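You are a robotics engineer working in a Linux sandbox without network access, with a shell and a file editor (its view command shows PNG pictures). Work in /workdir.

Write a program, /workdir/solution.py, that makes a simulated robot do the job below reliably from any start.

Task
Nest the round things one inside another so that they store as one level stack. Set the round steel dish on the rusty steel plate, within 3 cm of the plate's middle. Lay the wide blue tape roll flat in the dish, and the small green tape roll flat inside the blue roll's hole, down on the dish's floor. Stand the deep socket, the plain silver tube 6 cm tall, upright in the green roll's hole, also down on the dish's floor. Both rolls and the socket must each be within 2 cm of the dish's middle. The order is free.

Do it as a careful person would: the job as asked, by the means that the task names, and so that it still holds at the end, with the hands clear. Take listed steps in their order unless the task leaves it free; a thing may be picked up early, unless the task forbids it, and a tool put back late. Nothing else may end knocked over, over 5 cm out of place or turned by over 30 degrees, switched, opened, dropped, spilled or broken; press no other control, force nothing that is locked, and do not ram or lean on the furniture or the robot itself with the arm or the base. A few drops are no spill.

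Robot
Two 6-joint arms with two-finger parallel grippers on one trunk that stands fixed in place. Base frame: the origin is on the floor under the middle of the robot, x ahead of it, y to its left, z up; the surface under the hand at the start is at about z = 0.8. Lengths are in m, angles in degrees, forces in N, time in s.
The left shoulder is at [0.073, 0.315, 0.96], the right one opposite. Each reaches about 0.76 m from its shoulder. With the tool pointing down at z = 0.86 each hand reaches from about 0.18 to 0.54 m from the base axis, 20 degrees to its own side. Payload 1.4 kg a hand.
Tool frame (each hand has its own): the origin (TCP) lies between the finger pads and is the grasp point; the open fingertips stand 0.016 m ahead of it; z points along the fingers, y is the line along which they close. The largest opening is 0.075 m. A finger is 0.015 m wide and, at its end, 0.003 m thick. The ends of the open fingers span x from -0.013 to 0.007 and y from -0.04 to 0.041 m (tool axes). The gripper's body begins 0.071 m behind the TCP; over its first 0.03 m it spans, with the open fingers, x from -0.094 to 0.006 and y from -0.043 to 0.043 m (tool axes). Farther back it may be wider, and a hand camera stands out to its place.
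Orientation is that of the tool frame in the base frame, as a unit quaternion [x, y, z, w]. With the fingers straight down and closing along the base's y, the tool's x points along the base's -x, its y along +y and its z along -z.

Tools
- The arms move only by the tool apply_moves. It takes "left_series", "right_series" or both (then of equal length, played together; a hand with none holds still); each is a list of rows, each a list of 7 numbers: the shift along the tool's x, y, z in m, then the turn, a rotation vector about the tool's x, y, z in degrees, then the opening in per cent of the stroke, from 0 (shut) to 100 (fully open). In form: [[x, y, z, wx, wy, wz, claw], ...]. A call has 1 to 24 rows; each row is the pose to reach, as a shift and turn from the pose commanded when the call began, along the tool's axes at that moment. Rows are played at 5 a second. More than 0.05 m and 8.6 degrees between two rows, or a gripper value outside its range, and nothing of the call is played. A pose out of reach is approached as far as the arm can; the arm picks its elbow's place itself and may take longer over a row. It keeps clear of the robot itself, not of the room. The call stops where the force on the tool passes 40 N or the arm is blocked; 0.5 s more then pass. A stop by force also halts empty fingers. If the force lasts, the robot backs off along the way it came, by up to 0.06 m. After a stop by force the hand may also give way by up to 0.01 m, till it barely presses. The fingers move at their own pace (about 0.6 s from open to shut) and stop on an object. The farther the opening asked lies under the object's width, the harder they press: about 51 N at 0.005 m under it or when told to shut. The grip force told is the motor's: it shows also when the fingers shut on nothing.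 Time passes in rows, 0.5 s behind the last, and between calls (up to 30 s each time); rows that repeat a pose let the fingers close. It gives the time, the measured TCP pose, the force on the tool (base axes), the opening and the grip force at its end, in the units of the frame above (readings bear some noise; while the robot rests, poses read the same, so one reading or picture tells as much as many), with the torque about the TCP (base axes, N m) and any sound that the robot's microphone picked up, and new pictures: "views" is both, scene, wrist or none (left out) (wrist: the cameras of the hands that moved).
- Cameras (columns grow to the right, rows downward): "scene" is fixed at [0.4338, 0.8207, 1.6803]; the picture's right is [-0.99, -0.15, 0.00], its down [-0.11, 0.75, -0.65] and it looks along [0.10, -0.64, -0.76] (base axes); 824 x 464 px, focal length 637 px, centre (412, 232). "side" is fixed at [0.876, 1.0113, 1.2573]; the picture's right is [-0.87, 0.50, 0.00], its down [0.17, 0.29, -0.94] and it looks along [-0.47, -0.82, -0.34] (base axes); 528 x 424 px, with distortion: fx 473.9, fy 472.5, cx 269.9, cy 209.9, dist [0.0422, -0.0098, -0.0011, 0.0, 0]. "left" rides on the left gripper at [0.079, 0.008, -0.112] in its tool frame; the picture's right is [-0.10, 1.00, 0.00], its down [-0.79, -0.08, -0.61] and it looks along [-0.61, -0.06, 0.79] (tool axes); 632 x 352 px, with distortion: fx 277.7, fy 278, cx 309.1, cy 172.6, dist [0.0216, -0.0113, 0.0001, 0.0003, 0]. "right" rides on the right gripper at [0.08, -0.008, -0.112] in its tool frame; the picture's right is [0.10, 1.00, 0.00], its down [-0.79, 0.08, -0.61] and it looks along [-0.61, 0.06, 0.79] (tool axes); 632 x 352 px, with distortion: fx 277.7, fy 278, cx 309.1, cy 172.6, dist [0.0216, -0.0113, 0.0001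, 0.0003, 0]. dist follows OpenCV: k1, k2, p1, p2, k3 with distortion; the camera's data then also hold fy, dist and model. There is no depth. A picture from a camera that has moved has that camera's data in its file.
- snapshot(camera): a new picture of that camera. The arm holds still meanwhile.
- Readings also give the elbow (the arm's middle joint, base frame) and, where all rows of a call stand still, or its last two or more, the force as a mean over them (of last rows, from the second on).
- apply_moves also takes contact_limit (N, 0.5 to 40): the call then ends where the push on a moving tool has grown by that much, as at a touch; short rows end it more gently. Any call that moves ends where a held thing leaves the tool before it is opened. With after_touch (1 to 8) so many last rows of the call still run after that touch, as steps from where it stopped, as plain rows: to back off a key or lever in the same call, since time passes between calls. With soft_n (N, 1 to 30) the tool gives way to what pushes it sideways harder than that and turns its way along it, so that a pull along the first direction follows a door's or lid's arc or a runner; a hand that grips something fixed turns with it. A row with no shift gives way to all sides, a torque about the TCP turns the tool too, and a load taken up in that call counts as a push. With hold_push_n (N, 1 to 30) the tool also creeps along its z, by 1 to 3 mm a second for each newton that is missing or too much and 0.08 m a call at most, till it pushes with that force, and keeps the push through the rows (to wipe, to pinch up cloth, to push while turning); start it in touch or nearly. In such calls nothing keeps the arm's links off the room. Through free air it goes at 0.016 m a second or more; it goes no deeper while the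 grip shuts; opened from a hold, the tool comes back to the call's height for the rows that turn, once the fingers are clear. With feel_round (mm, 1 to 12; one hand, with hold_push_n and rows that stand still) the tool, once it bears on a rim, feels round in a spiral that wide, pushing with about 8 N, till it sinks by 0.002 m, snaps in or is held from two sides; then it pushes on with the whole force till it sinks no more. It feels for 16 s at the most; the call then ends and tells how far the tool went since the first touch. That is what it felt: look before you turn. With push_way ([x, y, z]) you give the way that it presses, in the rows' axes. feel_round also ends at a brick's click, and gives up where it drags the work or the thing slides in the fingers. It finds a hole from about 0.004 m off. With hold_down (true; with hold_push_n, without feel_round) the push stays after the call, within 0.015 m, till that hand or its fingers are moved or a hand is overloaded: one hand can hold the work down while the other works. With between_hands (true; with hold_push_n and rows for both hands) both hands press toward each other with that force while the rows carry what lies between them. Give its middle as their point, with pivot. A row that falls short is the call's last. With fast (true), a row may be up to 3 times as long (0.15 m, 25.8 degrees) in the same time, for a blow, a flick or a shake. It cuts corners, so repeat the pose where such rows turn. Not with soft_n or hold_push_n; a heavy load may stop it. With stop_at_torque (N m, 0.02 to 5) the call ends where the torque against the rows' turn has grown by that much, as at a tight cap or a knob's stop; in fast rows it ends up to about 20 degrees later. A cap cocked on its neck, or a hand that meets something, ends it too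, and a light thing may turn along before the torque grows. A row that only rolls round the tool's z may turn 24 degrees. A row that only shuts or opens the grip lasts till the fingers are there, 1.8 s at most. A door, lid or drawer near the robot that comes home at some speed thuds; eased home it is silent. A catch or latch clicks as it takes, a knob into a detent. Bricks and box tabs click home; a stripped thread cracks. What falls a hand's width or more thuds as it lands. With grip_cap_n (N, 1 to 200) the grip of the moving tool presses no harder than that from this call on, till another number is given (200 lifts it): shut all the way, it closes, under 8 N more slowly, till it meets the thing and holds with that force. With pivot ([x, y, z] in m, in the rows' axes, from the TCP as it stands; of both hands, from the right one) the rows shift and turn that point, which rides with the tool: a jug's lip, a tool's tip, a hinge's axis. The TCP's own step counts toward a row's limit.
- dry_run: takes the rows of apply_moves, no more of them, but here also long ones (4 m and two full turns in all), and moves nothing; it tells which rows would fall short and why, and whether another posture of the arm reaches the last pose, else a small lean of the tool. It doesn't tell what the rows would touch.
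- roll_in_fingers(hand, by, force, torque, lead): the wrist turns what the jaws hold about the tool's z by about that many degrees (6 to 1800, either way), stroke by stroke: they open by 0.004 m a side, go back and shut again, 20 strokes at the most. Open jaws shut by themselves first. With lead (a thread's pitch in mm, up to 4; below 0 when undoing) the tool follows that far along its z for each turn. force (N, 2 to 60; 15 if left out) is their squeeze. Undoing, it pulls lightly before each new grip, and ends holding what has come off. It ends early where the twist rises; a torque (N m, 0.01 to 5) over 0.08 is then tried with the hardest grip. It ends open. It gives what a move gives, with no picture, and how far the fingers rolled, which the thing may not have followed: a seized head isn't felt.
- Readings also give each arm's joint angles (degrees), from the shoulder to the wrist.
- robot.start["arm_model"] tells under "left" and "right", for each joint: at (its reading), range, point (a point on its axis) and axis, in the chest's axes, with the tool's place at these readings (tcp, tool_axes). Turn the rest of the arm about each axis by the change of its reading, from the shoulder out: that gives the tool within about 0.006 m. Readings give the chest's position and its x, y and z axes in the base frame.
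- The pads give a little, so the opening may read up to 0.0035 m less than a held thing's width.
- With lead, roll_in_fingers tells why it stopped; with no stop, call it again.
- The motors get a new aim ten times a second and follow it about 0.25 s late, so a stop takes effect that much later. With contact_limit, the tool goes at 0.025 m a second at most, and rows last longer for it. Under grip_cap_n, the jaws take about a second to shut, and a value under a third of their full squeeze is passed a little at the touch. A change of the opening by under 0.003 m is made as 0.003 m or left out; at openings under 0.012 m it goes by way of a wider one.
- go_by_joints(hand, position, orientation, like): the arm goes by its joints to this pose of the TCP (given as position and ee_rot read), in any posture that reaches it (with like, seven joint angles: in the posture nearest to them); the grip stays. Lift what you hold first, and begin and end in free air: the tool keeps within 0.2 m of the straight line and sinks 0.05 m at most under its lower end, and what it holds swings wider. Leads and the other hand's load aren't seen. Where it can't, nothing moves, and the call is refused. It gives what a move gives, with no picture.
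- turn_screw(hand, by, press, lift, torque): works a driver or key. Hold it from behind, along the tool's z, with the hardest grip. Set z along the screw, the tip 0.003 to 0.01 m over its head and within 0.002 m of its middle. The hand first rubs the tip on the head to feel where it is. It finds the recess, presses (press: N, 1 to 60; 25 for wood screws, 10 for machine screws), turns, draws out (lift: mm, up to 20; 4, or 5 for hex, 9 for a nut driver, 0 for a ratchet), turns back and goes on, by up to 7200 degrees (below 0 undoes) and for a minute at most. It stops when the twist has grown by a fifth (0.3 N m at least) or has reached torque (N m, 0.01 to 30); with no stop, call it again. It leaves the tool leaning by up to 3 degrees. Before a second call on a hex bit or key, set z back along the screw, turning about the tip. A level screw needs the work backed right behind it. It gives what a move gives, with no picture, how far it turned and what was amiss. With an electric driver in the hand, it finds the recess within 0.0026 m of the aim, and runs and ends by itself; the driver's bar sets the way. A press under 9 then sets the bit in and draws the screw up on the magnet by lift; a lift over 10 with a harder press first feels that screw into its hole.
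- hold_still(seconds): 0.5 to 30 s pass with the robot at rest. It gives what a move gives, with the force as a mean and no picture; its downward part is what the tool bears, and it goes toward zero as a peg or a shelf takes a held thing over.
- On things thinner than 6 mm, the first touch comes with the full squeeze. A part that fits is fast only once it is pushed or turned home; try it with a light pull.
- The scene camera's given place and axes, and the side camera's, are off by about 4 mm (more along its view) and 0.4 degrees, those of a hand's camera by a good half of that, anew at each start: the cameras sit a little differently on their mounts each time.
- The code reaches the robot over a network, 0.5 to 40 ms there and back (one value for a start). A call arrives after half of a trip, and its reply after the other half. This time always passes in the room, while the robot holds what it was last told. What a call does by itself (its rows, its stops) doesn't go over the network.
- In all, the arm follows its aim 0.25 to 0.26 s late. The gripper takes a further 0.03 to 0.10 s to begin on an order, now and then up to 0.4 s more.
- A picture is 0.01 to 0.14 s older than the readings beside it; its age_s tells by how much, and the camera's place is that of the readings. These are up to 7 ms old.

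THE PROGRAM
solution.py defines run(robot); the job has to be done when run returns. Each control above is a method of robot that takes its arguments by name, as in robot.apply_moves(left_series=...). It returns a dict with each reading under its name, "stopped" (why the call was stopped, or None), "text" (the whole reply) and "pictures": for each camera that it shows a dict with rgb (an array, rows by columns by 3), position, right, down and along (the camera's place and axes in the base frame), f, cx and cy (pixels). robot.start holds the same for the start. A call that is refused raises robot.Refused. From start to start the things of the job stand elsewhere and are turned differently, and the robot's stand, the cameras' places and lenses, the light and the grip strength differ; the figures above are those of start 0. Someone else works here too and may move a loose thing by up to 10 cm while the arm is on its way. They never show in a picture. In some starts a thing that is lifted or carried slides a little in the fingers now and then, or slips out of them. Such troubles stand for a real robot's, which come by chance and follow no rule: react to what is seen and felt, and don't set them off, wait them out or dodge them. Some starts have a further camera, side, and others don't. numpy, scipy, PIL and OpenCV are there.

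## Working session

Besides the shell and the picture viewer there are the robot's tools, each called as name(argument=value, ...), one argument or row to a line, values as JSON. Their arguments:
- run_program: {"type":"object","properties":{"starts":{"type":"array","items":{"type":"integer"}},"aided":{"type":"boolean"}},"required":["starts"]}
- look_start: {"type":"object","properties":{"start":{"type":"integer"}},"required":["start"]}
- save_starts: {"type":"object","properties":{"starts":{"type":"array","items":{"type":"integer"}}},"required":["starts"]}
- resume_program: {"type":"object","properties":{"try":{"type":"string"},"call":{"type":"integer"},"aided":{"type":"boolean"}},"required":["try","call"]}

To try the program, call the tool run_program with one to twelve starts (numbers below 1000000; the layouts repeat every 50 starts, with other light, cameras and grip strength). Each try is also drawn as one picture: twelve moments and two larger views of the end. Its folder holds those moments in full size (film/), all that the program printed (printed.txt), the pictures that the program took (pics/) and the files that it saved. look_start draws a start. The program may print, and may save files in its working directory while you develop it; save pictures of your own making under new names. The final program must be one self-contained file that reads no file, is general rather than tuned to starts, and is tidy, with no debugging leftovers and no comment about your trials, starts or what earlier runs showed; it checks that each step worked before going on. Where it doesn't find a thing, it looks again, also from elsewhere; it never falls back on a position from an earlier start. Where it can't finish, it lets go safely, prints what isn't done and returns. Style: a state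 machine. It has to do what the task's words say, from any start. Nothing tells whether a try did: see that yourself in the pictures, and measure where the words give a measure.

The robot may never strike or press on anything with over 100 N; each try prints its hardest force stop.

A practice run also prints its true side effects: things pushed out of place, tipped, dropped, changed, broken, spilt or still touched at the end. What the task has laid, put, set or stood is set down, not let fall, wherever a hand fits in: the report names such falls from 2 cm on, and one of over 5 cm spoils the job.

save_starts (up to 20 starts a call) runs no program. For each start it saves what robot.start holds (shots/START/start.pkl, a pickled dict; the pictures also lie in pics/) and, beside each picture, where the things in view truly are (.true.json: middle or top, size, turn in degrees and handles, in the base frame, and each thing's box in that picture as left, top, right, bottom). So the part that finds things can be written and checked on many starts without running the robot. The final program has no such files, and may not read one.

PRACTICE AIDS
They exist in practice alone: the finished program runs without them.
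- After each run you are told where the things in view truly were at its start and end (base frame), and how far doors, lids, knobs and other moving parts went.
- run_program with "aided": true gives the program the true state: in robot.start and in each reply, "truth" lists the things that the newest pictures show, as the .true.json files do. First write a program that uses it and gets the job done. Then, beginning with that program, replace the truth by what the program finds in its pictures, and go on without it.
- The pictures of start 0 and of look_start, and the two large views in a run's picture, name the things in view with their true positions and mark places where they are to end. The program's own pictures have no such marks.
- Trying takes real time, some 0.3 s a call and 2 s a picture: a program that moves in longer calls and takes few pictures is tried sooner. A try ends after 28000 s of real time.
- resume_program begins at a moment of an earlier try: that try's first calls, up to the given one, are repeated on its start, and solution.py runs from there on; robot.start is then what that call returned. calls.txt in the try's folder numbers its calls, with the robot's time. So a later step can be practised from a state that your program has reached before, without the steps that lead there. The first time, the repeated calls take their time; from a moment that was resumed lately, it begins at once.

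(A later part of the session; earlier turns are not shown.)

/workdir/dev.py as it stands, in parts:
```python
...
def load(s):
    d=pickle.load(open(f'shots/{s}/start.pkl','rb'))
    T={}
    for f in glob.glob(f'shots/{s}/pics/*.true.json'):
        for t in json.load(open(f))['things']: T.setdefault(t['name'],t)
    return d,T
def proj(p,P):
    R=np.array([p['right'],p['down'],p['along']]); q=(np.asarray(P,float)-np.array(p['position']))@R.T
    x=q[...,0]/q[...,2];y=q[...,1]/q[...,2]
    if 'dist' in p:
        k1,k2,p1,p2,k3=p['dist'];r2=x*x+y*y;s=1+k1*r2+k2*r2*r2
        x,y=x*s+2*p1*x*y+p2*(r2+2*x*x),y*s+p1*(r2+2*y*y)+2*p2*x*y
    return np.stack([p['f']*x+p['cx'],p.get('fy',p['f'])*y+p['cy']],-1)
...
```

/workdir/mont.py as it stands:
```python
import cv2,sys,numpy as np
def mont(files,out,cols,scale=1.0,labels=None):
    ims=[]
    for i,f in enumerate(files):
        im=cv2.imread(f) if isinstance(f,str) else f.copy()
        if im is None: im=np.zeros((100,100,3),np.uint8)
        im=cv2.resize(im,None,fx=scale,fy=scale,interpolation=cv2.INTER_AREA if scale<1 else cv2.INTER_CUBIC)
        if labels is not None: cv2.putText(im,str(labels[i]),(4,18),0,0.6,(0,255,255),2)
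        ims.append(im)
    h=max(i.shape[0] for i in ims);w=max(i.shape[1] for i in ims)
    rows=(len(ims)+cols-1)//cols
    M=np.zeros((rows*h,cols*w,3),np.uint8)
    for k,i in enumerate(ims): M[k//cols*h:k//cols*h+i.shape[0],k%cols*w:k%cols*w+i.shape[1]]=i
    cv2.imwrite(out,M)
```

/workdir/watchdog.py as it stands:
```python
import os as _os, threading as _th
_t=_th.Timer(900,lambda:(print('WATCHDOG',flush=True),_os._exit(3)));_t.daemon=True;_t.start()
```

View /workdir/v/a.png

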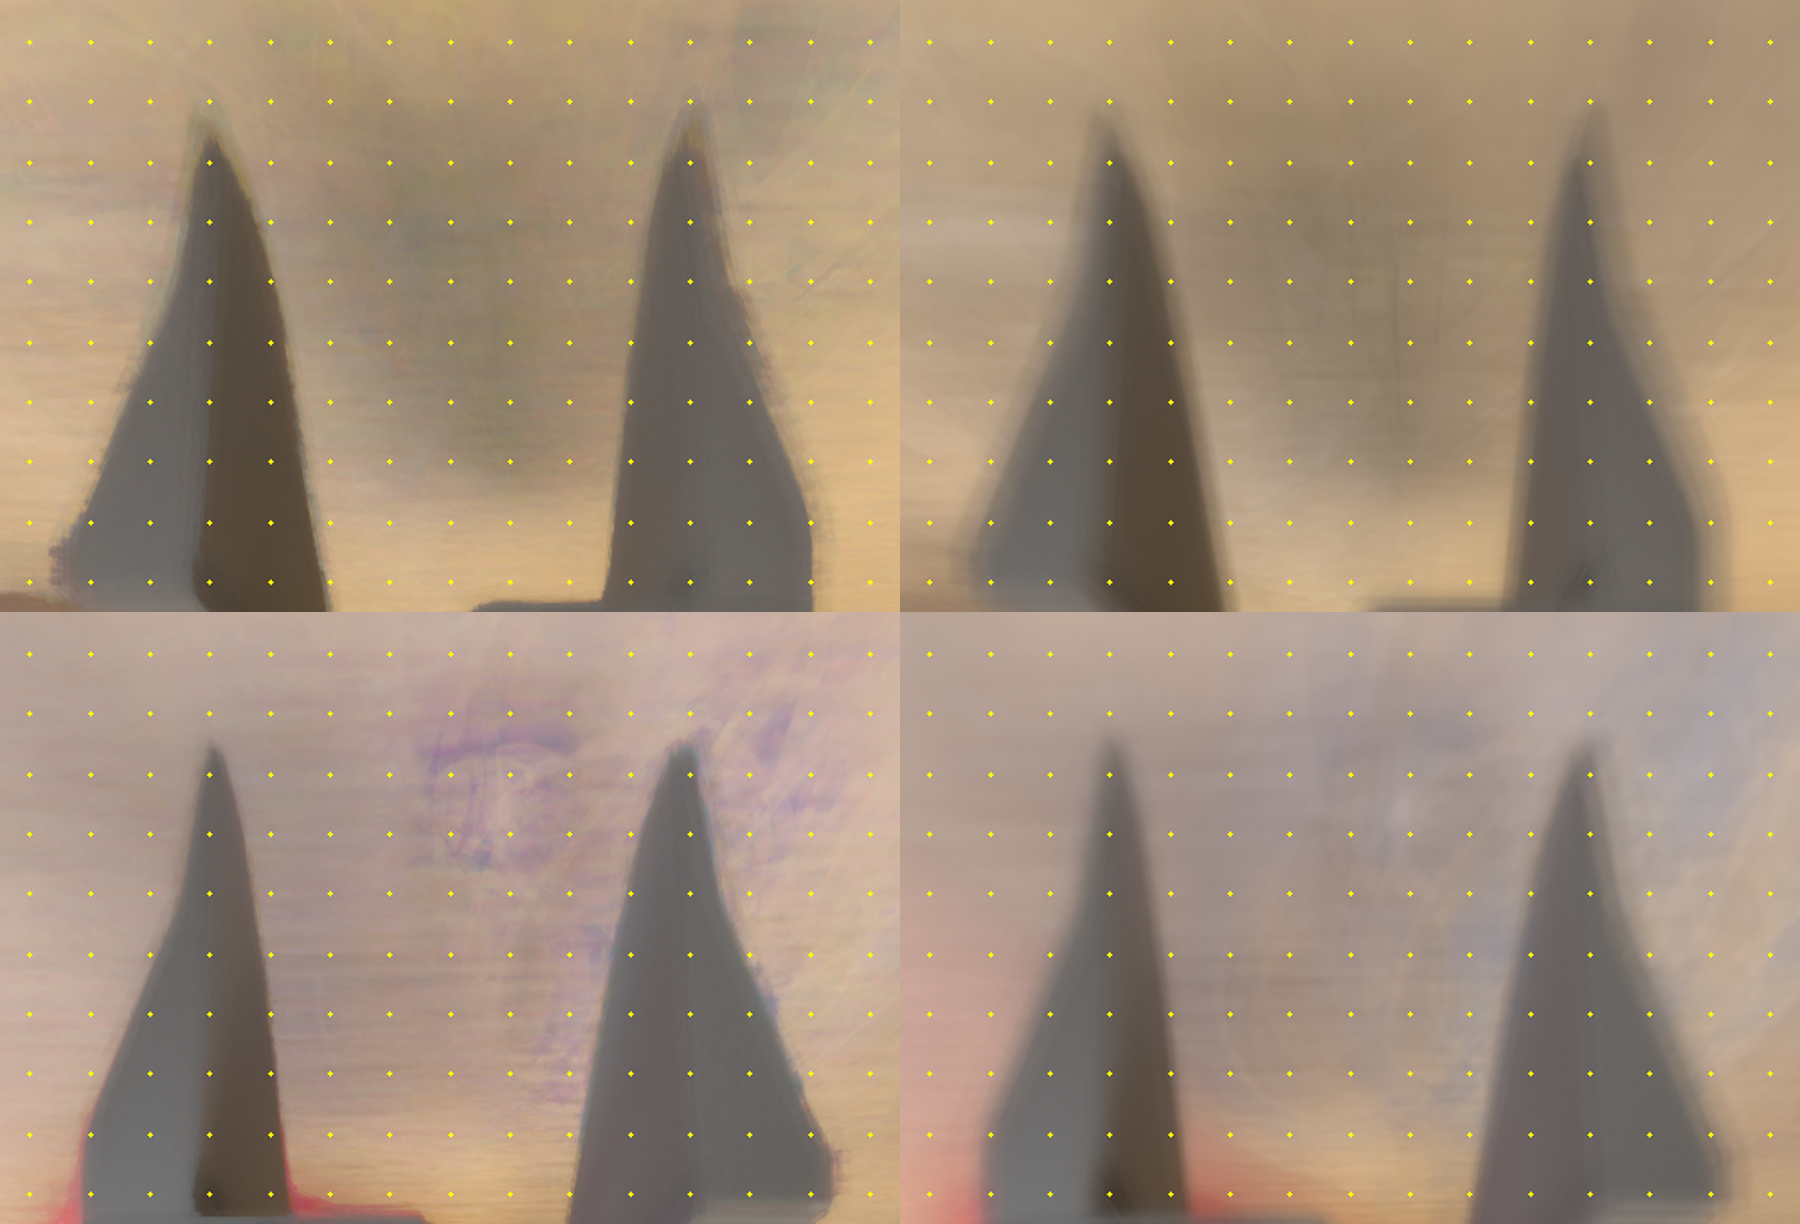

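```bash
cd /workdir; mkdir -p src
cat > src/a_geo.py <<'E'
"""Nests a steel dish, two tape rolls and a deep socket on a rusty plate.

Each hand first calibrates its pose readings against the grain of the table.
A state machine then takes one thing at a time through find, grasp, place and
check, in the order dish, green roll, blue roll, socket. Things are measured by
fitting their outlines to the pictures, on the table as well as in the fingers.

Poses are 4 x 4 matrices in the base frame, lengths are in metres and angles in
degrees. The origin of a thing is the middle of its underside.
"""
import itertools
from dataclasses import dataclass

import cv2
import numpy as np
from scipy.spatial.transform import Rotation

TABLE = 0.8
UP = np.array([0.0, 0.0, 1.0])


# ---------------------------------------------------------------- poses

def shift(x, y=None, z=None):
    pose = np.eye(4)
    pose[:3, 3] = x if y is None else (x, y, z)
    return pose


def turn(axis, degrees):
    c, s = np.cos(np.radians(degrees)), np.sin(np.radians(degrees))
    i, j = {"x": (1, 2), "y": (2, 0), "z": (0, 1)}[axis]
    pose = np.eye(4)
    pose[i, i], pose[i, j], pose[j, i], pose[j, j] = c, -s, s, c
    return pose


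def inverse(pose):
    return np.linalg.inv(pose)


def carry(pose, points):
    return np.asarray(points) @ pose[:3, :3].T + pose[:3, 3]


def nudge(step, about):
    """The motion by step (a shift and a rotation vector) about a point."""
    pose = shift(about + step[:3])
    pose[:3, :3] = Rotation.from_rotvec(step[3:], degrees=True).as_matrix()
    return pose @ shift(-about)


def difference(pose, origin):
    """The step that takes origin to pose, in base axes."""
    rotation = Rotation.from_matrix(pose[:3, :3] @ origin[:3, :3].T)
    return np.r_[pose[:3, 3] - origin[:3, 3], rotation.as_rotvec(degrees=True)]


def raised(pose, height):
    return shift(0, 0, height) @ pose


def aimed(point, heading, tilt, roll=0.0):
    """A tool pose: fingers down, then tilted forward along the heading."""
    return shift(point) @ turn("z", heading) @ turn("y", 180 - tilt) @ turn("z", roll)


def slope(pose):
    return np.degrees(np.arccos(min(1.0, abs(pose[2, 2]))))


def apart(a, b):
    return np.linalg.norm(a[:2, 3] - b[:2, 3])


def unit(vectors):
    return vectors / (np.linalg.norm(vectors, axis=-1, keepdims=True) + 1e-12)


# ---------------------------------------------------------------- shapes

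@dataclass
class Edge:
    """Points on an outline, with its direction and the way out of the thing."""
    points: np.ndarray
    along: np.ndarray
    outward: np.ndarray
    channel: str


def circle(radius, z, channel, count, sense=1, keep=None):
    angles = np.linspace(0, 2 * np.pi, count, endpoint=False)
    radial = np.c_[np.cos(angles), np.sin(angles), np.zeros(count)]
    if keep:
        radial = radial[keep(radial)]
    return Edge(radial * radius + z * UP, np.cross(UP, radial), sense * radial, channel)


def line(start, end, outward, channel, count):
    start, end = np.asarray(start, float), np.asarray(end, float)
    points = start + np.linspace(0.06, 0.94, count)[:, None] * (end - start)
    return Edge(points, np.tile(unit(end - start), (count, 1)), np.tile(outward, (count, 1)), channel)


def clip_rays(points, eye, axis, low, high):
    """The span of each ray from a point (0) to the eye (1) that lies in a slab."""
    run = eye[axis] - points[..., axis]
    run = np.where(np.abs(run) < 1e-9, 1e-9, run)
    a, b = (low - points[..., axis]) / run, (high - points[..., axis]) / run
    return np.maximum(np.minimum(a, b), 0), np.minimum(np.maximum(a, b), 1)


@dataclass(frozen=True)
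class Round:
    """An upright tube."""
    name: str
    outer: float
    inner: float
    height: float

    def distance(self, points):
        gaps = np.stack([np.hypot(points[..., 0], points[..., 1]) - self.outer,
                         np.abs(points[..., 2] - self.height / 2) - self.height / 2])
        return np.linalg.norm(np.maximum(gaps, 0), axis=0) + np.minimum(gaps.max(0), 0)

    def hides(self, points, eye, grow):
        first, last = clip_rays(points, eye, 2, -grow, self.height + grow)
        start, run = points[..., :2], eye[:2] - points[..., :2]
        nearest = np.clip(-(start * run).sum(-1) / ((run * run).sum(-1) + 1e-12), first, last)
        least, *ends = (np.linalg.norm(start + t[..., None] * run, axis=-1) for t in (nearest, first, last))
        return (first < last) & (least < self.outer + grow) & (np.maximum(*ends) > self.inner - grow)

    def skin(self):
        return np.vstack([circle(self.outer, z, "", 12).points for z in (0, self.height)])


@dataclass(frozen=True)
class Roll(Round):
    core: float
    colour: str

    def outline(self, eye):
        face = self.height if eye[2] > self.height / 2 else 0.0
        return [circle(self.core, face, self.colour, 56, sense=-1),
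                circle(self.outer, face, self.colour, 72, keep=lambda n: n @ eye < self.outer),
                circle(self.outer, self.height - face, self.colour, 36, keep=lambda n: n @ eye > 1.1 * self.outer)]


@dataclass(frozen=True)
class Dish(Round):
    floor: float
    floor_radius: float

    def outline(self, eye):
        return [circle(self.outer - 0.001, self.height, "any", 96),
                circle(self.floor_radius, self.floor, "any", 48)]


class Socket(Round):
    def outline(self, eye):
        end = self.height if eye[2] > self.height / 2 else 0.0
        edges = [circle(self.outer, end, "any", 32),
                 circle(self.outer, self.height - end, "any", 24, keep=lambda n: n @ eye > self.outer)]
        if abs(eye[2] - end) > 0.3 * np.linalg.norm(eye[:2]):
            edges.append(circle(self.inner, end, "any", 24))
        spread = np.arccos(min(1.0, self.outer / np.linalg.norm(eye[:2])))
        for angle in np.arctan2(eye[1], eye[0]) + np.array([-spread, spread]):
            radial = np.array([np.cos(angle), np.sin(angle), 0])
            edges.append(line(radial * self.outer, radial * self.outer + self.height * UP, radial, "any", 24))
        return edges


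@dataclass(frozen=True)
class Block:
    name: str
    length: float
    width: float
    height: float

    def bounds(self):
        return np.array([[-self.length, -self.width, 0], [self.length, self.width, 2 * self.height]]) / 2

    def distance(self, points):
        low, high = self.bounds()
        gaps = np.maximum(low - points, points - high)
        return np.linalg.norm(np.maximum(gaps, 0), axis=-1) + np.minimum(gaps.max(-1), 0)

    def hides(self, points, eye, grow):
        low, high = self.bounds()
        spans = np.array([clip_rays(points, eye, k, low[k] - grow, high[k] + grow) for k in range(3)])
        return spans[:, 0].max(0) < spans[:, 1].min(0)

    def outline(self, eye):
        corners = np.array([[1, 1, 0], [-1, 1, 0], [-1, -1, 0], [1, -1, 0]]) * self.bounds()[1]
        edges = []
        for a, b in zip(corners, np.roll(corners, -1, axis=0)):
            outward = unit(a + b)
            level = 0 if (eye - a) @ outward > 0 else self.height
            edges.append(line(a + level * UP, b + level * UP, outward, "any", 28))
        return edges


PLATE = Block("rusty plate", 0.17, 0.11, 0.012)
DISH = Dish("steel dish", 0.075, 0.072, 0.042, floor=0.014, floor_radius=0.063)
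BLUE = Roll("blue roll", 0.056, 0.038, 0.025, core=0.041, colour="blue")
GREEN = Roll("green roll", 0.031, 0.0175, 0.019, core=0.0205, colour="green")
SOCKET = Socket("socket", 0.0125, 0.0095, 0.06)
CARTON = Block("cardboard box", 0.38, 0.315, 0.21)
CLUTTER = Block("tall things in the box", 0.25, 0.315, 0.36)
PAIL = Round("red pail", 0.155, 0.0, 0.37)


def finger(side, width):
    """The outer and the inner edge of a finger as its camera sees them, tip first."""
    thickness = [0.0022, 0.0057, 0.0105, 0.0245]
    outer = np.c_[[0.006] * 4, side * (width / 2 + 0.001 + np.array(thickness)), [0.015, -0.009, -0.022, -0.052]]
    inner = np.c_[[0.001, -0.012, -0.024, -0.04], [side * width / 2] * 4, [0.016, 0.008, -0.008, -0.034]]
    return outer, inner
E
cat > src/b_vision.py <<'E'


# ---------------------------------------------------------------- pictures

class View:
    """A picture, its camera and the pixels that the hand leaves free."""

    def __init__(self, picture):
        self.picture = picture
        self.pose = shift(picture["position"])
        self.pose[:3, :3] = Rotation.from_matrix(
            np.array([picture["right"], picture["down"], picture["along"]]).T).as_matrix()
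        self.rgb = cv2.GaussianBlur(picture["rgb"].astype(np.float32), (0, 0), 0.7)
        self.free = np.zeros(self.rgb.shape[:2], np.float32)
        self.free[3:-3, 3:-3] = 1
        self.channels = {}

    @property
    def eye(self):
        return self.pose[:3, 3]

    def project(self, points):
        local = (points - self.eye) @ self.pose[:3, :3]
        x, y = np.moveaxis(np.clip(local[..., :2] / np.maximum(local[..., 2:], 1e-4), -1.6, 1.6), -1, 0)
        k1, k2, p1, p2, k3 = self.picture.get("dist", np.zeros(5))
        r2 = np.minimum(x * x + y * y, 2.5)
        gain = 1 + r2 * (k1 + r2 * (k2 + r2 * k3))
        x, y = x * gain + 2 * p1 * x * y + p2 * (r2 + 2 * x * x), y * gain + 2 * p2 * x * y + p1 * (r2 + 2 * y * y)
        f, fy = self.picture["f"], self.picture.get("fy", self.picture["f"])
        pixels = np.stack([f * x + self.picture["cx"], fy * y + self.picture["cy"]], -1)
        return np.where(local[..., 2:] > 0.01, pixels, -100.0)

    def mask_hand(self, tool, width):
        parts = [np.array([[0.007, y, z] for y in (-0.08, 0.08) for z in (-0.06, -0.1)])]
        for side in (-1, 1):
            outer, inner = finger(side, width)
            parts += [np.vstack([outer[k:k + 2], inner[k:k + 2]]) for k in range(3)]
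            parts.append(np.vstack([outer[3], inner[3], outer[3] - 0.015 * UP, [-0.09, side * width / 2, -0.06]]))
        hand = np.zeros(self.free.shape, np.uint8)
        for part in parts:
            cv2.fillConvexPoly(hand, cv2.convexHull(self.project(carry(tool, part)).astype(np.int32)), 1)
        self.free[cv2.dilate(hand, np.ones((11, 11), np.uint8)) > 0] = 0

    def channel(self, name):
        if name not in self.channels:
            r, g, b = np.moveaxis(self.rgb, -1, 0)
            total = r + g + b + 40
            self.channels[name] = {
                "blue": lambda: (b - r) / 60,
                "green": lambda: (g - r) / 30,
                "dark": lambda: -3 * np.log(total),
                "any": lambda: np.dstack([2 * np.log(total), 8 * (r - b) / total]),
                "is blue": lambda: np.clip(10 * (b - np.maximum(r, g)) / total - 0.4, 0, 1),
                "is green": lambda: np.clip(12 * (g - np.maximum(r, b)) / total - 0.1, 0, 1),
                "is red": lambda: np.clip(6 * (r - 2 * g + b) / total - 0.9, 0, 1),
                "is rust": lambda: np.clip(14 * (r - 2 * g + b) / total - 0.7, 0, 1),
                "is grey": lambda: np.clip(1 - 5 * np.abs(r - b) / total, 0, 1),
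            }[name]()
        return self.channels[name]

    def sample(self, image, pixels):
        grid = pixels.astype(np.float32).reshape(len(pixels), -1, 2)
        values = cv2.remap(image, grid, None, cv2.INTER_LINEAR)
        return values.reshape(pixels.shape[:-1] + image.shape[2:])

    def sees(self, points, solids, grow=0.002):
        visible = self.sample(self.free, self.project(points)) > 0.99
        for shape, pose in solids:
            back = inverse(pose)
            visible &= ~shape.hides(carry(back, points), carry(back, self.eye), grow)
        return visible


class Plan:
    """A view redrawn as seen from straight above, for things at one height."""

    def __init__(self, view, area, z, step, solids):
        (x0, x1), (y0, y1) = area
        x, y = np.meshgrid(np.arange(x0, x1, step), np.arange(y0, y1, step))
        self.view, self.step = view, step
        self.points = np.dstack([x, y, np.full_like(x, z)])
        self.pixels = view.project(self.points)
        self.seen = (view.sees(self.points, solids) & (view.eye[2] > z + 0.02)).astype(np.float32)

    def image(self, channel):
        return self.view.sample(self.view.channel(channel), self.pixels)

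    def offsets(self, reach):
        ticks = self.step * np.arange(-int(reach / self.step), int(reach / self.step) + 1)
        return np.meshgrid(ticks, ticks)

    def mean(self, image, stencil, least=0.35):
        """The mean under the stencil at each place; low where too little of it is seen."""
        def total(values):
            return cv2.filter2D(values.astype(np.float32), -1, kernel, borderType=cv2.BORDER_CONSTANT)
        kernel = (stencil / np.abs(stencil).sum()).astype(np.float32)
        summed = total(image * self.seen)
        kernel = np.abs(kernel)
        return summed / np.maximum(total(self.seen), least)

    def ring(self, channel, inner, outer):
        radius = np.hypot(*self.offsets(outer))
        return self.mean(self.image(channel), (radius >= inner) & (radius <= outer))

    def edge(self, normals, stencil):
        """How well edges with these normals (as angles) lie under the stencil."""
        image = cv2.GaussianBlur(self.image("any"), (0, 0), 1)
        gx, gy = (cv2.Sobel(image, -1, *order, scale=0.125) for order in ((1, 0), (0, 1)))
        power = (gx * gx + gy * gy).sum(-1) + 0.01
        straight, slanted = (gx * gx - gy * gy).sum(-1) / power, 2 * (gx * gy).sum(-1) / power
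        parts = ((straight, stencil * np.cos(2 * normals)), (slanted, stencil * np.sin(2 * normals)))
        return sum(self.mean(image, part, 0.6) * np.abs(part).sum() for image, part in parts) / stencil.sum()

    def round_edge(self, radius):
        x, y = self.offsets(radius + 2 * self.step)
        return self.edge(np.arctan2(y, x), np.abs(np.hypot(x, y) - radius) < self.step)

    def oblong(self, length, width, heading):
        """Stencils of an oblong: its inside, its border, the border's normals and its surroundings."""
        x, y = self.offsets(np.hypot(length, width) / 2 + 0.015)
        angle = np.radians(heading)
        u = np.abs(x * np.cos(angle) + y * np.sin(angle)) - length / 2
        v = np.abs(y * np.cos(angle) - x * np.sin(angle)) - width / 2
        gap = np.maximum(u, v)
        return gap < 0, np.abs(gap) < self.step, angle + (v > u) * np.pi / 2, (gap > 0.003) & (gap < 0.015)

    def peaks(self, score, least, count=2):
        score = score.copy()
        for _ in range(count):
            index = np.unravel_index(score.argmax(), score.shape)
            if score[index] < least:
                return
            yield float(score[index]), index
            score[np.linalg.norm(self.points - self.points[index], axis=-1) < 0.03] = -1


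# ---------------------------------------------------------------- fitting outlines

RESTING = np.array([0.03, 0.03, 0.0015, 0.7, 0.7, 10])
LOOSE = np.array([0.03, 0.03, 0.02, 12, 12, 10])


@dataclass
class Fit:
    pose: np.ndarray
    share: float    # of the visible outline that lies on edges of the picture
    shown: float    # of the outline that is visible


def find_edges(view, pixels, normals, channel, span):
    """The offset along each normal to the best edge, and whether there is one."""
    steps = np.arange(-span - 1, span + 1.1, 0.5)
    across = normals[:, ::-1] * [1, -1]
    spots = pixels[:, None] + steps[:, None] * normals[:, None]
    profile = sum(view.sample(view.channel(channel), spots + k * across[:, None]) for k in (-1.2, 0, 1.2)) / 3
    drop = profile[:, :-2] - profile[:, 2:]
    strength = np.linalg.norm(drop, axis=-1) if drop.ndim == 3 else drop
    left, middle, right = strength[:, :-2], strength[:, 1:-1], strength[:, 2:]
    valid = (middle >= left) & (middle > right) & (middle > 0.1)
    valid &= view.sample(view.free, spots[:, 2:-2]) > 0.99
    if channel in ("blue", "green"):
        valid &= view.sample(view.channel("is " + channel), spots[:, 2:-2] - 2.5 * normals[:, None]) > 0.1
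    merit = valid * np.sqrt(np.abs(middle)) * np.exp(-0.5 * (steps[2:-2] / (0.8 * span)) ** 2)
    best = np.arange(len(pixels)), merit.argmax(1)
    fine = 0.25 * (right - left)[best] / np.maximum((2 * middle - left - right)[best], 1e-6)
    return steps[2:-2][best[1]] + np.clip(fine, -0.25, 0.25), valid[best]


def fit(shape, guess, views, solids, spread, spans=(10, 7, 5, 3, 3, 2)):
    """Moves a shape from the guess, by about spread at most, till its outline matches the views."""
    middle = carry(guess, [0, 0, shape.height / 2])
    step, share, shown = np.zeros(6), 0.0, 0.0
    for span in spans:
        pose = nudge(step, middle) @ guess
        probes = [nudge(step + 1e-3 * delta, middle) @ guess for delta in np.diag(spread)]
        slopes, offsets, visible, total = [np.zeros((0, 6))], [np.zeros(0)], 0, 0
        for view in views:
            for edge in shape.outline(carry(inverse(pose), view.eye)):
                total += len(edge.points)
                if not len(edge.points):
                    continue
                points = carry(pose, edge.points)
                keep = view.sees(points, solids) & view.sees(points, [(shape, pose)], -0.001)
                if not keep.any():
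                    continue
                local = edge.points[keep]
                pixels, ahead, outside = (view.project(carry(pose, local + 1e-4 * way))
                                          for way in (0, edge.along[keep], edge.outward[keep]))
                normals = unit(ahead - pixels)[:, ::-1] * [1, -1]
                normals *= np.where(((outside - pixels) * normals).sum(1) < 0, -1, 1)[:, None]
                offset, found = find_edges(view, pixels, normals, edge.channel, span)
                moved = [((view.project(carry(probe, local)) - pixels) * normals).sum(1) for probe in probes]
                slopes.append(1e3 * np.array(moved).T[found])
                offsets.append(offset[found])
                visible += keep.sum()
        slopes, offsets = np.vstack(slopes), np.concatenate(offsets)
        share, shown = (np.abs(offsets) < 1.3).sum() / max(visible, 20), visible / total
        change = np.zeros(6)
        for scale in span * np.array([0.7, 0.5, 0.35, 0.35]):
            weight = 0.5 / (1 + ((offsets - slopes @ change) / scale) ** 2) ** 2
            change = np.linalg.solve(slopes.T @ (slopes * weight[:, None]) + np.eye(6),
                                     slopes.T @ (weight * offsets) - step / spread)
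        step += change * spread
    return Fit(nudge(step, middle) @ guess, share, shown)


# ---------------------------------------------------------------- searching

def propose(shape, view, area, base, solids):
    """Likely poses, with their scores, of a shape that rests level at the height base."""
    step = 0.001 if shape is SOCKET else 0.002
    plan = Plan(view, area, base + shape.height, step, solids)
    if not plan.seen.any():
        return []
    headings = np.zeros(plan.seen.shape)
    if shape is PLATE:
        scores, grey = [], plan.image("is grey")
        for heading in range(0, 180, 6):
            inside, border, normals, around = plan.oblong(PLATE.length, PLATE.width, heading)
            scores.append(plan.edge(normals, border) + plan.mean(plan.image("dark") / 6 + grey, inside, 0.01)
                          - plan.mean(plan.image("dark") / 6 + grey, around, 0.01))
        rust = plan.ring("is rust", 0, 0.04)
        score, headings = np.minimum(3 * rust, 1) * np.max(scores, 0), 6 * np.argmax(scores, 0)
    elif shape is DISH:
        grey = plan.ring("is grey", 0, 0.068) - plan.ring("is grey", 0.078, 0.092)
        score = plan.round_edge(DISH.outer - 0.001) + grey
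    elif shape is SOCKET:
        score = (plan.round_edge(SOCKET.outer) + plan.round_edge(SOCKET.inner)) * plan.ring("is grey", 0, 0.012)
    else:
        colour = "is " + shape.colour
        score = plan.ring(colour, shape.core, shape.outer) - plan.ring(colour, 0, shape.inner)
    return [(value, shift(*plan.points[index][:2], base) @ turn("z", headings[index]))
            for value, index in plan.peaks(score, 0.3)]


def find_carton(views):
    """The pose of the cardboard box, from its light rim round a dark inside."""
    area = (0.3, 1.3), (-0.6, 0.5)
    plans = [Plan(view, area, TABLE + CARTON.height, 0.003, []) for view in views]
    best = 0.0, None
    for heading in range(-12, 13, 3):
        score = 0
        for plan in plans:
            _, rim, normals, _ = plan.oblong(CARTON.length - 0.006, CARTON.width - 0.006, heading)
            _, within, _, _ = plan.oblong(CARTON.length - 0.03, CARTON.width - 0.03, heading)
            lit = plan.image("dark") / 3 + plan.image("is grey")
            size = (len(rim) - len(within)) // 2
            contrast = np.pad(within, size) / within.sum() - rim / rim.sum()
            score = score + plan.edge(normals, rim) + plan.mean(lit - np.median(lit[plan.seen > 0]), contrast, 0.6)
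        for value, index in plans[0].peaks(score, best[0], 1):
            best = value, shift(*plans[0].points[index][:2], TABLE) @ turn("z", heading)
    return best


def find_pail(views, solids):
    """The pose of the red pail, from red inside its silhouette and none beside it."""
    x, y = np.meshgrid(np.arange(0.4, 1.0, 0.01), np.arange(-0.8, 0.8, 0.01))
    feet = np.c_[x.ravel(), y.ravel(), np.full(x.size, TABLE)]
    score = np.zeros(len(feet))
    for view, height in itertools.product(views, np.linspace(0.02, 0.34, 9)):
        radius = 0.125 + 0.06 * height
        toward = unit((view.eye - feet) * [1, 1, 0])
        for angle, scale, sign in [(a, 0.95, 1) for a in (-75, -40, 0, 40, 75)] + [(a, 1.25, -1) for a in (-90, 90)]:
            points = feet + height * UP + scale * radius * toward @ turn("z", angle)[:3, :3]
            red = view.sample(view.channel("is red"), view.project(points)) > 0.5
            score += view.sees(points, solids) * np.where(red, sign, -0.5 * (sign > 0))
    return score.max(), shift(feet[score.argmax()])
E
cat > build.sh <<'E'
#!/bin/bash
# ./build.sh [extra dev file]
cd /workdir; cat src/*.py > core.py
if [ -n "$1" ]; then cat core.py watchdog.py "$@" > solution.py; else cp core.py solution.py; fi
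python3 -m py_compile solution.py
E
chmod +x build.sh; cat src/*.py > core.py; cat > t1.py <<'E'
from dev import *
import core as C,time
np.set_printoptions(precision=3,suppress=True,linewidth=170)
for s in range(40):
    d,T=load(s);so=np.array(T['deep socket']['centre']);t=time.time()
    V=[C.View(d['pictures'][c]) for c in('scene','side')];o=[]
    for vs in (V[:1],V):
        v,P=C.find_carton(vs);o+=[round(v,2),((P[:2,3]-so[:2])*1000).round(),round(np.degrees(np.arctan2(P[1,0],P[0,0])))]
        v,Q=C.find_pail(vs,[(C.CARTON,P)]);o+=[v,((Q[:2,3]-so[:2]-[-.044,-.515])*1000).round(),'|']
    print(s,*o,round(time.time()-t,1))
E
timeout 500 python3 t1.py
```

```text
0 0.87 [  99. -137.] 0 18.0 [ -4. -20.] | 1.59 [  99. -140.] 0 30.5 [ -4. -90.] | 2.4
1 1.21 [ 110. -131.] 0 18.0 [26.  0.] | 1.69 [ 110. -134.] 0 28.0 [-124.  -90.] | 2.3
2 1.13 [ 109. -140.] 0 38.0 [-24. -50.] | 1.56 [ 109. -140.] 0 52.0 [  6. -40.] | 2.2
3 1.15 [ 107. -127.] 0 35.5 [ -24. -100.] | 1.94 [ 104. -130.] 0 47.5 [-14. -50.] | 2.3
4 1.31 [ 104. -131.] 0 37.0 [-14. -30.] | 1.42 [ 104. -131.] 0 60.5 [-4.  0.] | 2.3
5 1.3 [ 101. -126.] 0 30.0 [ -64. -110.] | 1.82 [ 101. -126.] 0 52.5 [ -4. -30.] | 2.3
6 1.29 [  97. -138.] 0 36.5 [-24. -40.] | 1.19 [  97. -138.] 0 41.5 [-24. -40.] | 2.2
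7 1.03 [ 103. -128.] 0 16.0 [-4. 10.] | 1.6 [ 103. -128.] 0 28.0 [ -4. -20.] | 2.2
8 1.22 [ 104. -133.] 0 26.5 [-124. -180.] | 2.12 [ 104. -133.] 0 41.5 [ -74. -280.] | 2.4
9 1.23 [ 106. -126.] 0 34.5 [-34. -90.] | 1.33 [ 106. -126.] 0 38.5 [ -4. -40.] | 2.5
10 0.98 [ 102. -133.] 0 27.5 [ -24. -190.] | 1.37 [ 108. -130.] 0 42.0 [   6. -160.] | 2.5
11 1.33 [ 103. -137.] 0 31.0 [  6. -10.] | 1.41 [ 103. -134.] 0 47.5 [  6. -10.] | 2.3
12 0.85 [  99. -124.] 0 6.0 [  76. -170.] | 1.09 [  99. -124.] 0 24.5 [  46. -300.] | 2.1
13 1.21 [ 118. -125.] 0 38.0 [-24. -50.] | 1.3 [ 118. -122.] 0 37.0 [-14. -60.] | 2.4
14 0.83 [  98. -131.] 0 22.0 [-14.  30.] | 1.45 [ 101. -131.] 0 26.5 [  6. -30.] | 2.3
15 1.24 [ 100. -128.] 0 35.5 [-24. -30.] | 2.07 [ 100. -128.] 0 48.5 [-64. -60.] | 2.4
16 1.28 [ 108. -131.] 0 36.0 [-14. -20.] | 1.41 [ 105. -131.] 0 61.5 [-14. -20.] | 2.4
17 1.27 [ 102. -128.] 0 31.5 [-14. -20.] | 1.86 [ 102. -128.] 0 45.0 [-14. -20.] | 2.5
18 1.04 [  89. -121.] 0 16.5 [  6. -10.] | 1.61 [  98. -127.] 0 44.5 [ -4. -20.] | 2.2
19 0.92 [ 117. -136.] 0 37.0 [-74. -90.] | 1.08 [ 117. -136.] 0 34.0 [  6. -10.] | 2.2
20 0.93 [  97. -128.] 0 15.0 [-14. -50.] | 1.22 [ 121. -122.] 0 22.0 [-14. -20.] | 2.0
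21 1.02 [ 104. -128.] 0 14.5 [-4.  0.] | 1.81 [ 104. -131.] 0 20.5 [ 16. -50.] | 2.1
22 1.16 [ 111. -125.] 0 40.0 [-24. -60.] | 1.3 [ 105. -125.] 0 49.0 [ -4. -20.] | 1.9
23 1.24 [  88. -132.] 0 30.5 [  6. -10.] | 1.25 [  94. -132.] 0 54.0 [ -4. -20.] | 2.0
24 0.9 [  99. -134.] 0 28.0 [  6. -80.] | 1.27 [ 105. -134.] 0 36.5 [  -4. -150.] | 2.2
25 0.85 [ 102. -127.] 0 16.5 [16.  0.] | 1.42 [ 105. -130.] 0 16.5 [16.  0.] | 2.0
26 1.02 [ 104. -130.] 0 10.0 [-4. 30.] | 1.58 [ 104. -130.] 0 37.5 [  6. -20.] | 2.2
27 1.01 [ 112. -123.] 0 29.5 [ -14. -130.] | 1.39 [ 112. -120.] 0 51.5 [ -84. -360.] | 2.4
28 0.95 [  94. -128.] 0 37.5 [ 46. -60.] | 1.25 [  97. -128.] 0 51.0 [ 16. -20.] | 2.4
29 1.26 [ 103. -137.] 0 27.5 [-124.  -70.] | 2.06 [ 103. -134.] 0 43.0 [-104.  -50.] | 2.3
30 1.06 [  91. -125.] 0 28.5 [-14.  10.] | 1.52 [  94. -125.] 0 32.5 [-24. -60.] | 2.3
31 0.98 [ 110. -133.] 0 19.5 [-134.  -40.] | 1.59 [ 110. -136.] 0 25.0 [-74. -20.] | 2.3
32 1.15 [  94. -128.] 0 34.5 [-34. -40.] | 1.87 [ 103. -128.] 0 49.0 [-54. -50.] | 2.2
33 1.11 [ 101. -116.] 0 33.5 [ -14. -100.] | 1.75 [ 101. -116.] 0 58.0 [ -14. -100.] | 2.5
34 1.05 [ 109. -128.] 0 26.5 [  6. -20.] | 1.42 [ 109. -128.] 0 35.0 [ -4. -60.] | 2.3
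35 1.12 [ 105. -136.] 0 35.5 [ -34. -130.] | 1.65 [ 102. -136.] 0 43.5 [   6. -250.] | 2.5
36 1.2 [ 101. -126.] 0 14.0 [-64. -50.] | 1.86 [  98. -126.] 0 21.5 [-64. -50.] | 2.4
37 1.02 [  97. -140.] 0 30.5 [-144. -220.] | 1.64 [ 100. -140.] 0 42.0 [-134. -200.] | 2.3
38 1.08 [ 103. -131.] 0 17.5 [-164.  -60.] | 1.44 [ 103. -131.] 0 20.0 [-154.  -60.] | 2.3
39 0.92 [  97. -130.] 0 21.0 [-14.   0.] | 1.37 [ 100. -130.] 0 29.0 [-14.  30.] | 2.0
```

```bash
cd /workdir; ls; cat build.sh; cat watchdog.py
```

```text
build.sh
cal1.py
cal2.py
cal3.py
core.py
dev.py
e1.py
e2.py
explib.py
fitk.py
kin.py
log.pkl
mock.py
mont.py
parse4.py
pics
runs
shots
solution.py
src
start0
t1.py
tab.py
v
watchdog.py
#!/bin/bash
# ./build.sh [extra dev file]
cd /workdir; cat src/*.py > core.py
if [ -n "$1" ]; then cat core.py watchdog.py "$@" > solution.py; else cp core.py solution.py; fi
python3 -m py_compile solution.py
import os as _os, threading as _th
_t=_th.Timer(900,lambda:(print('WATCHDOG',flush=True),_os._exit(3)));_t.daemon=True;_t.start()
```

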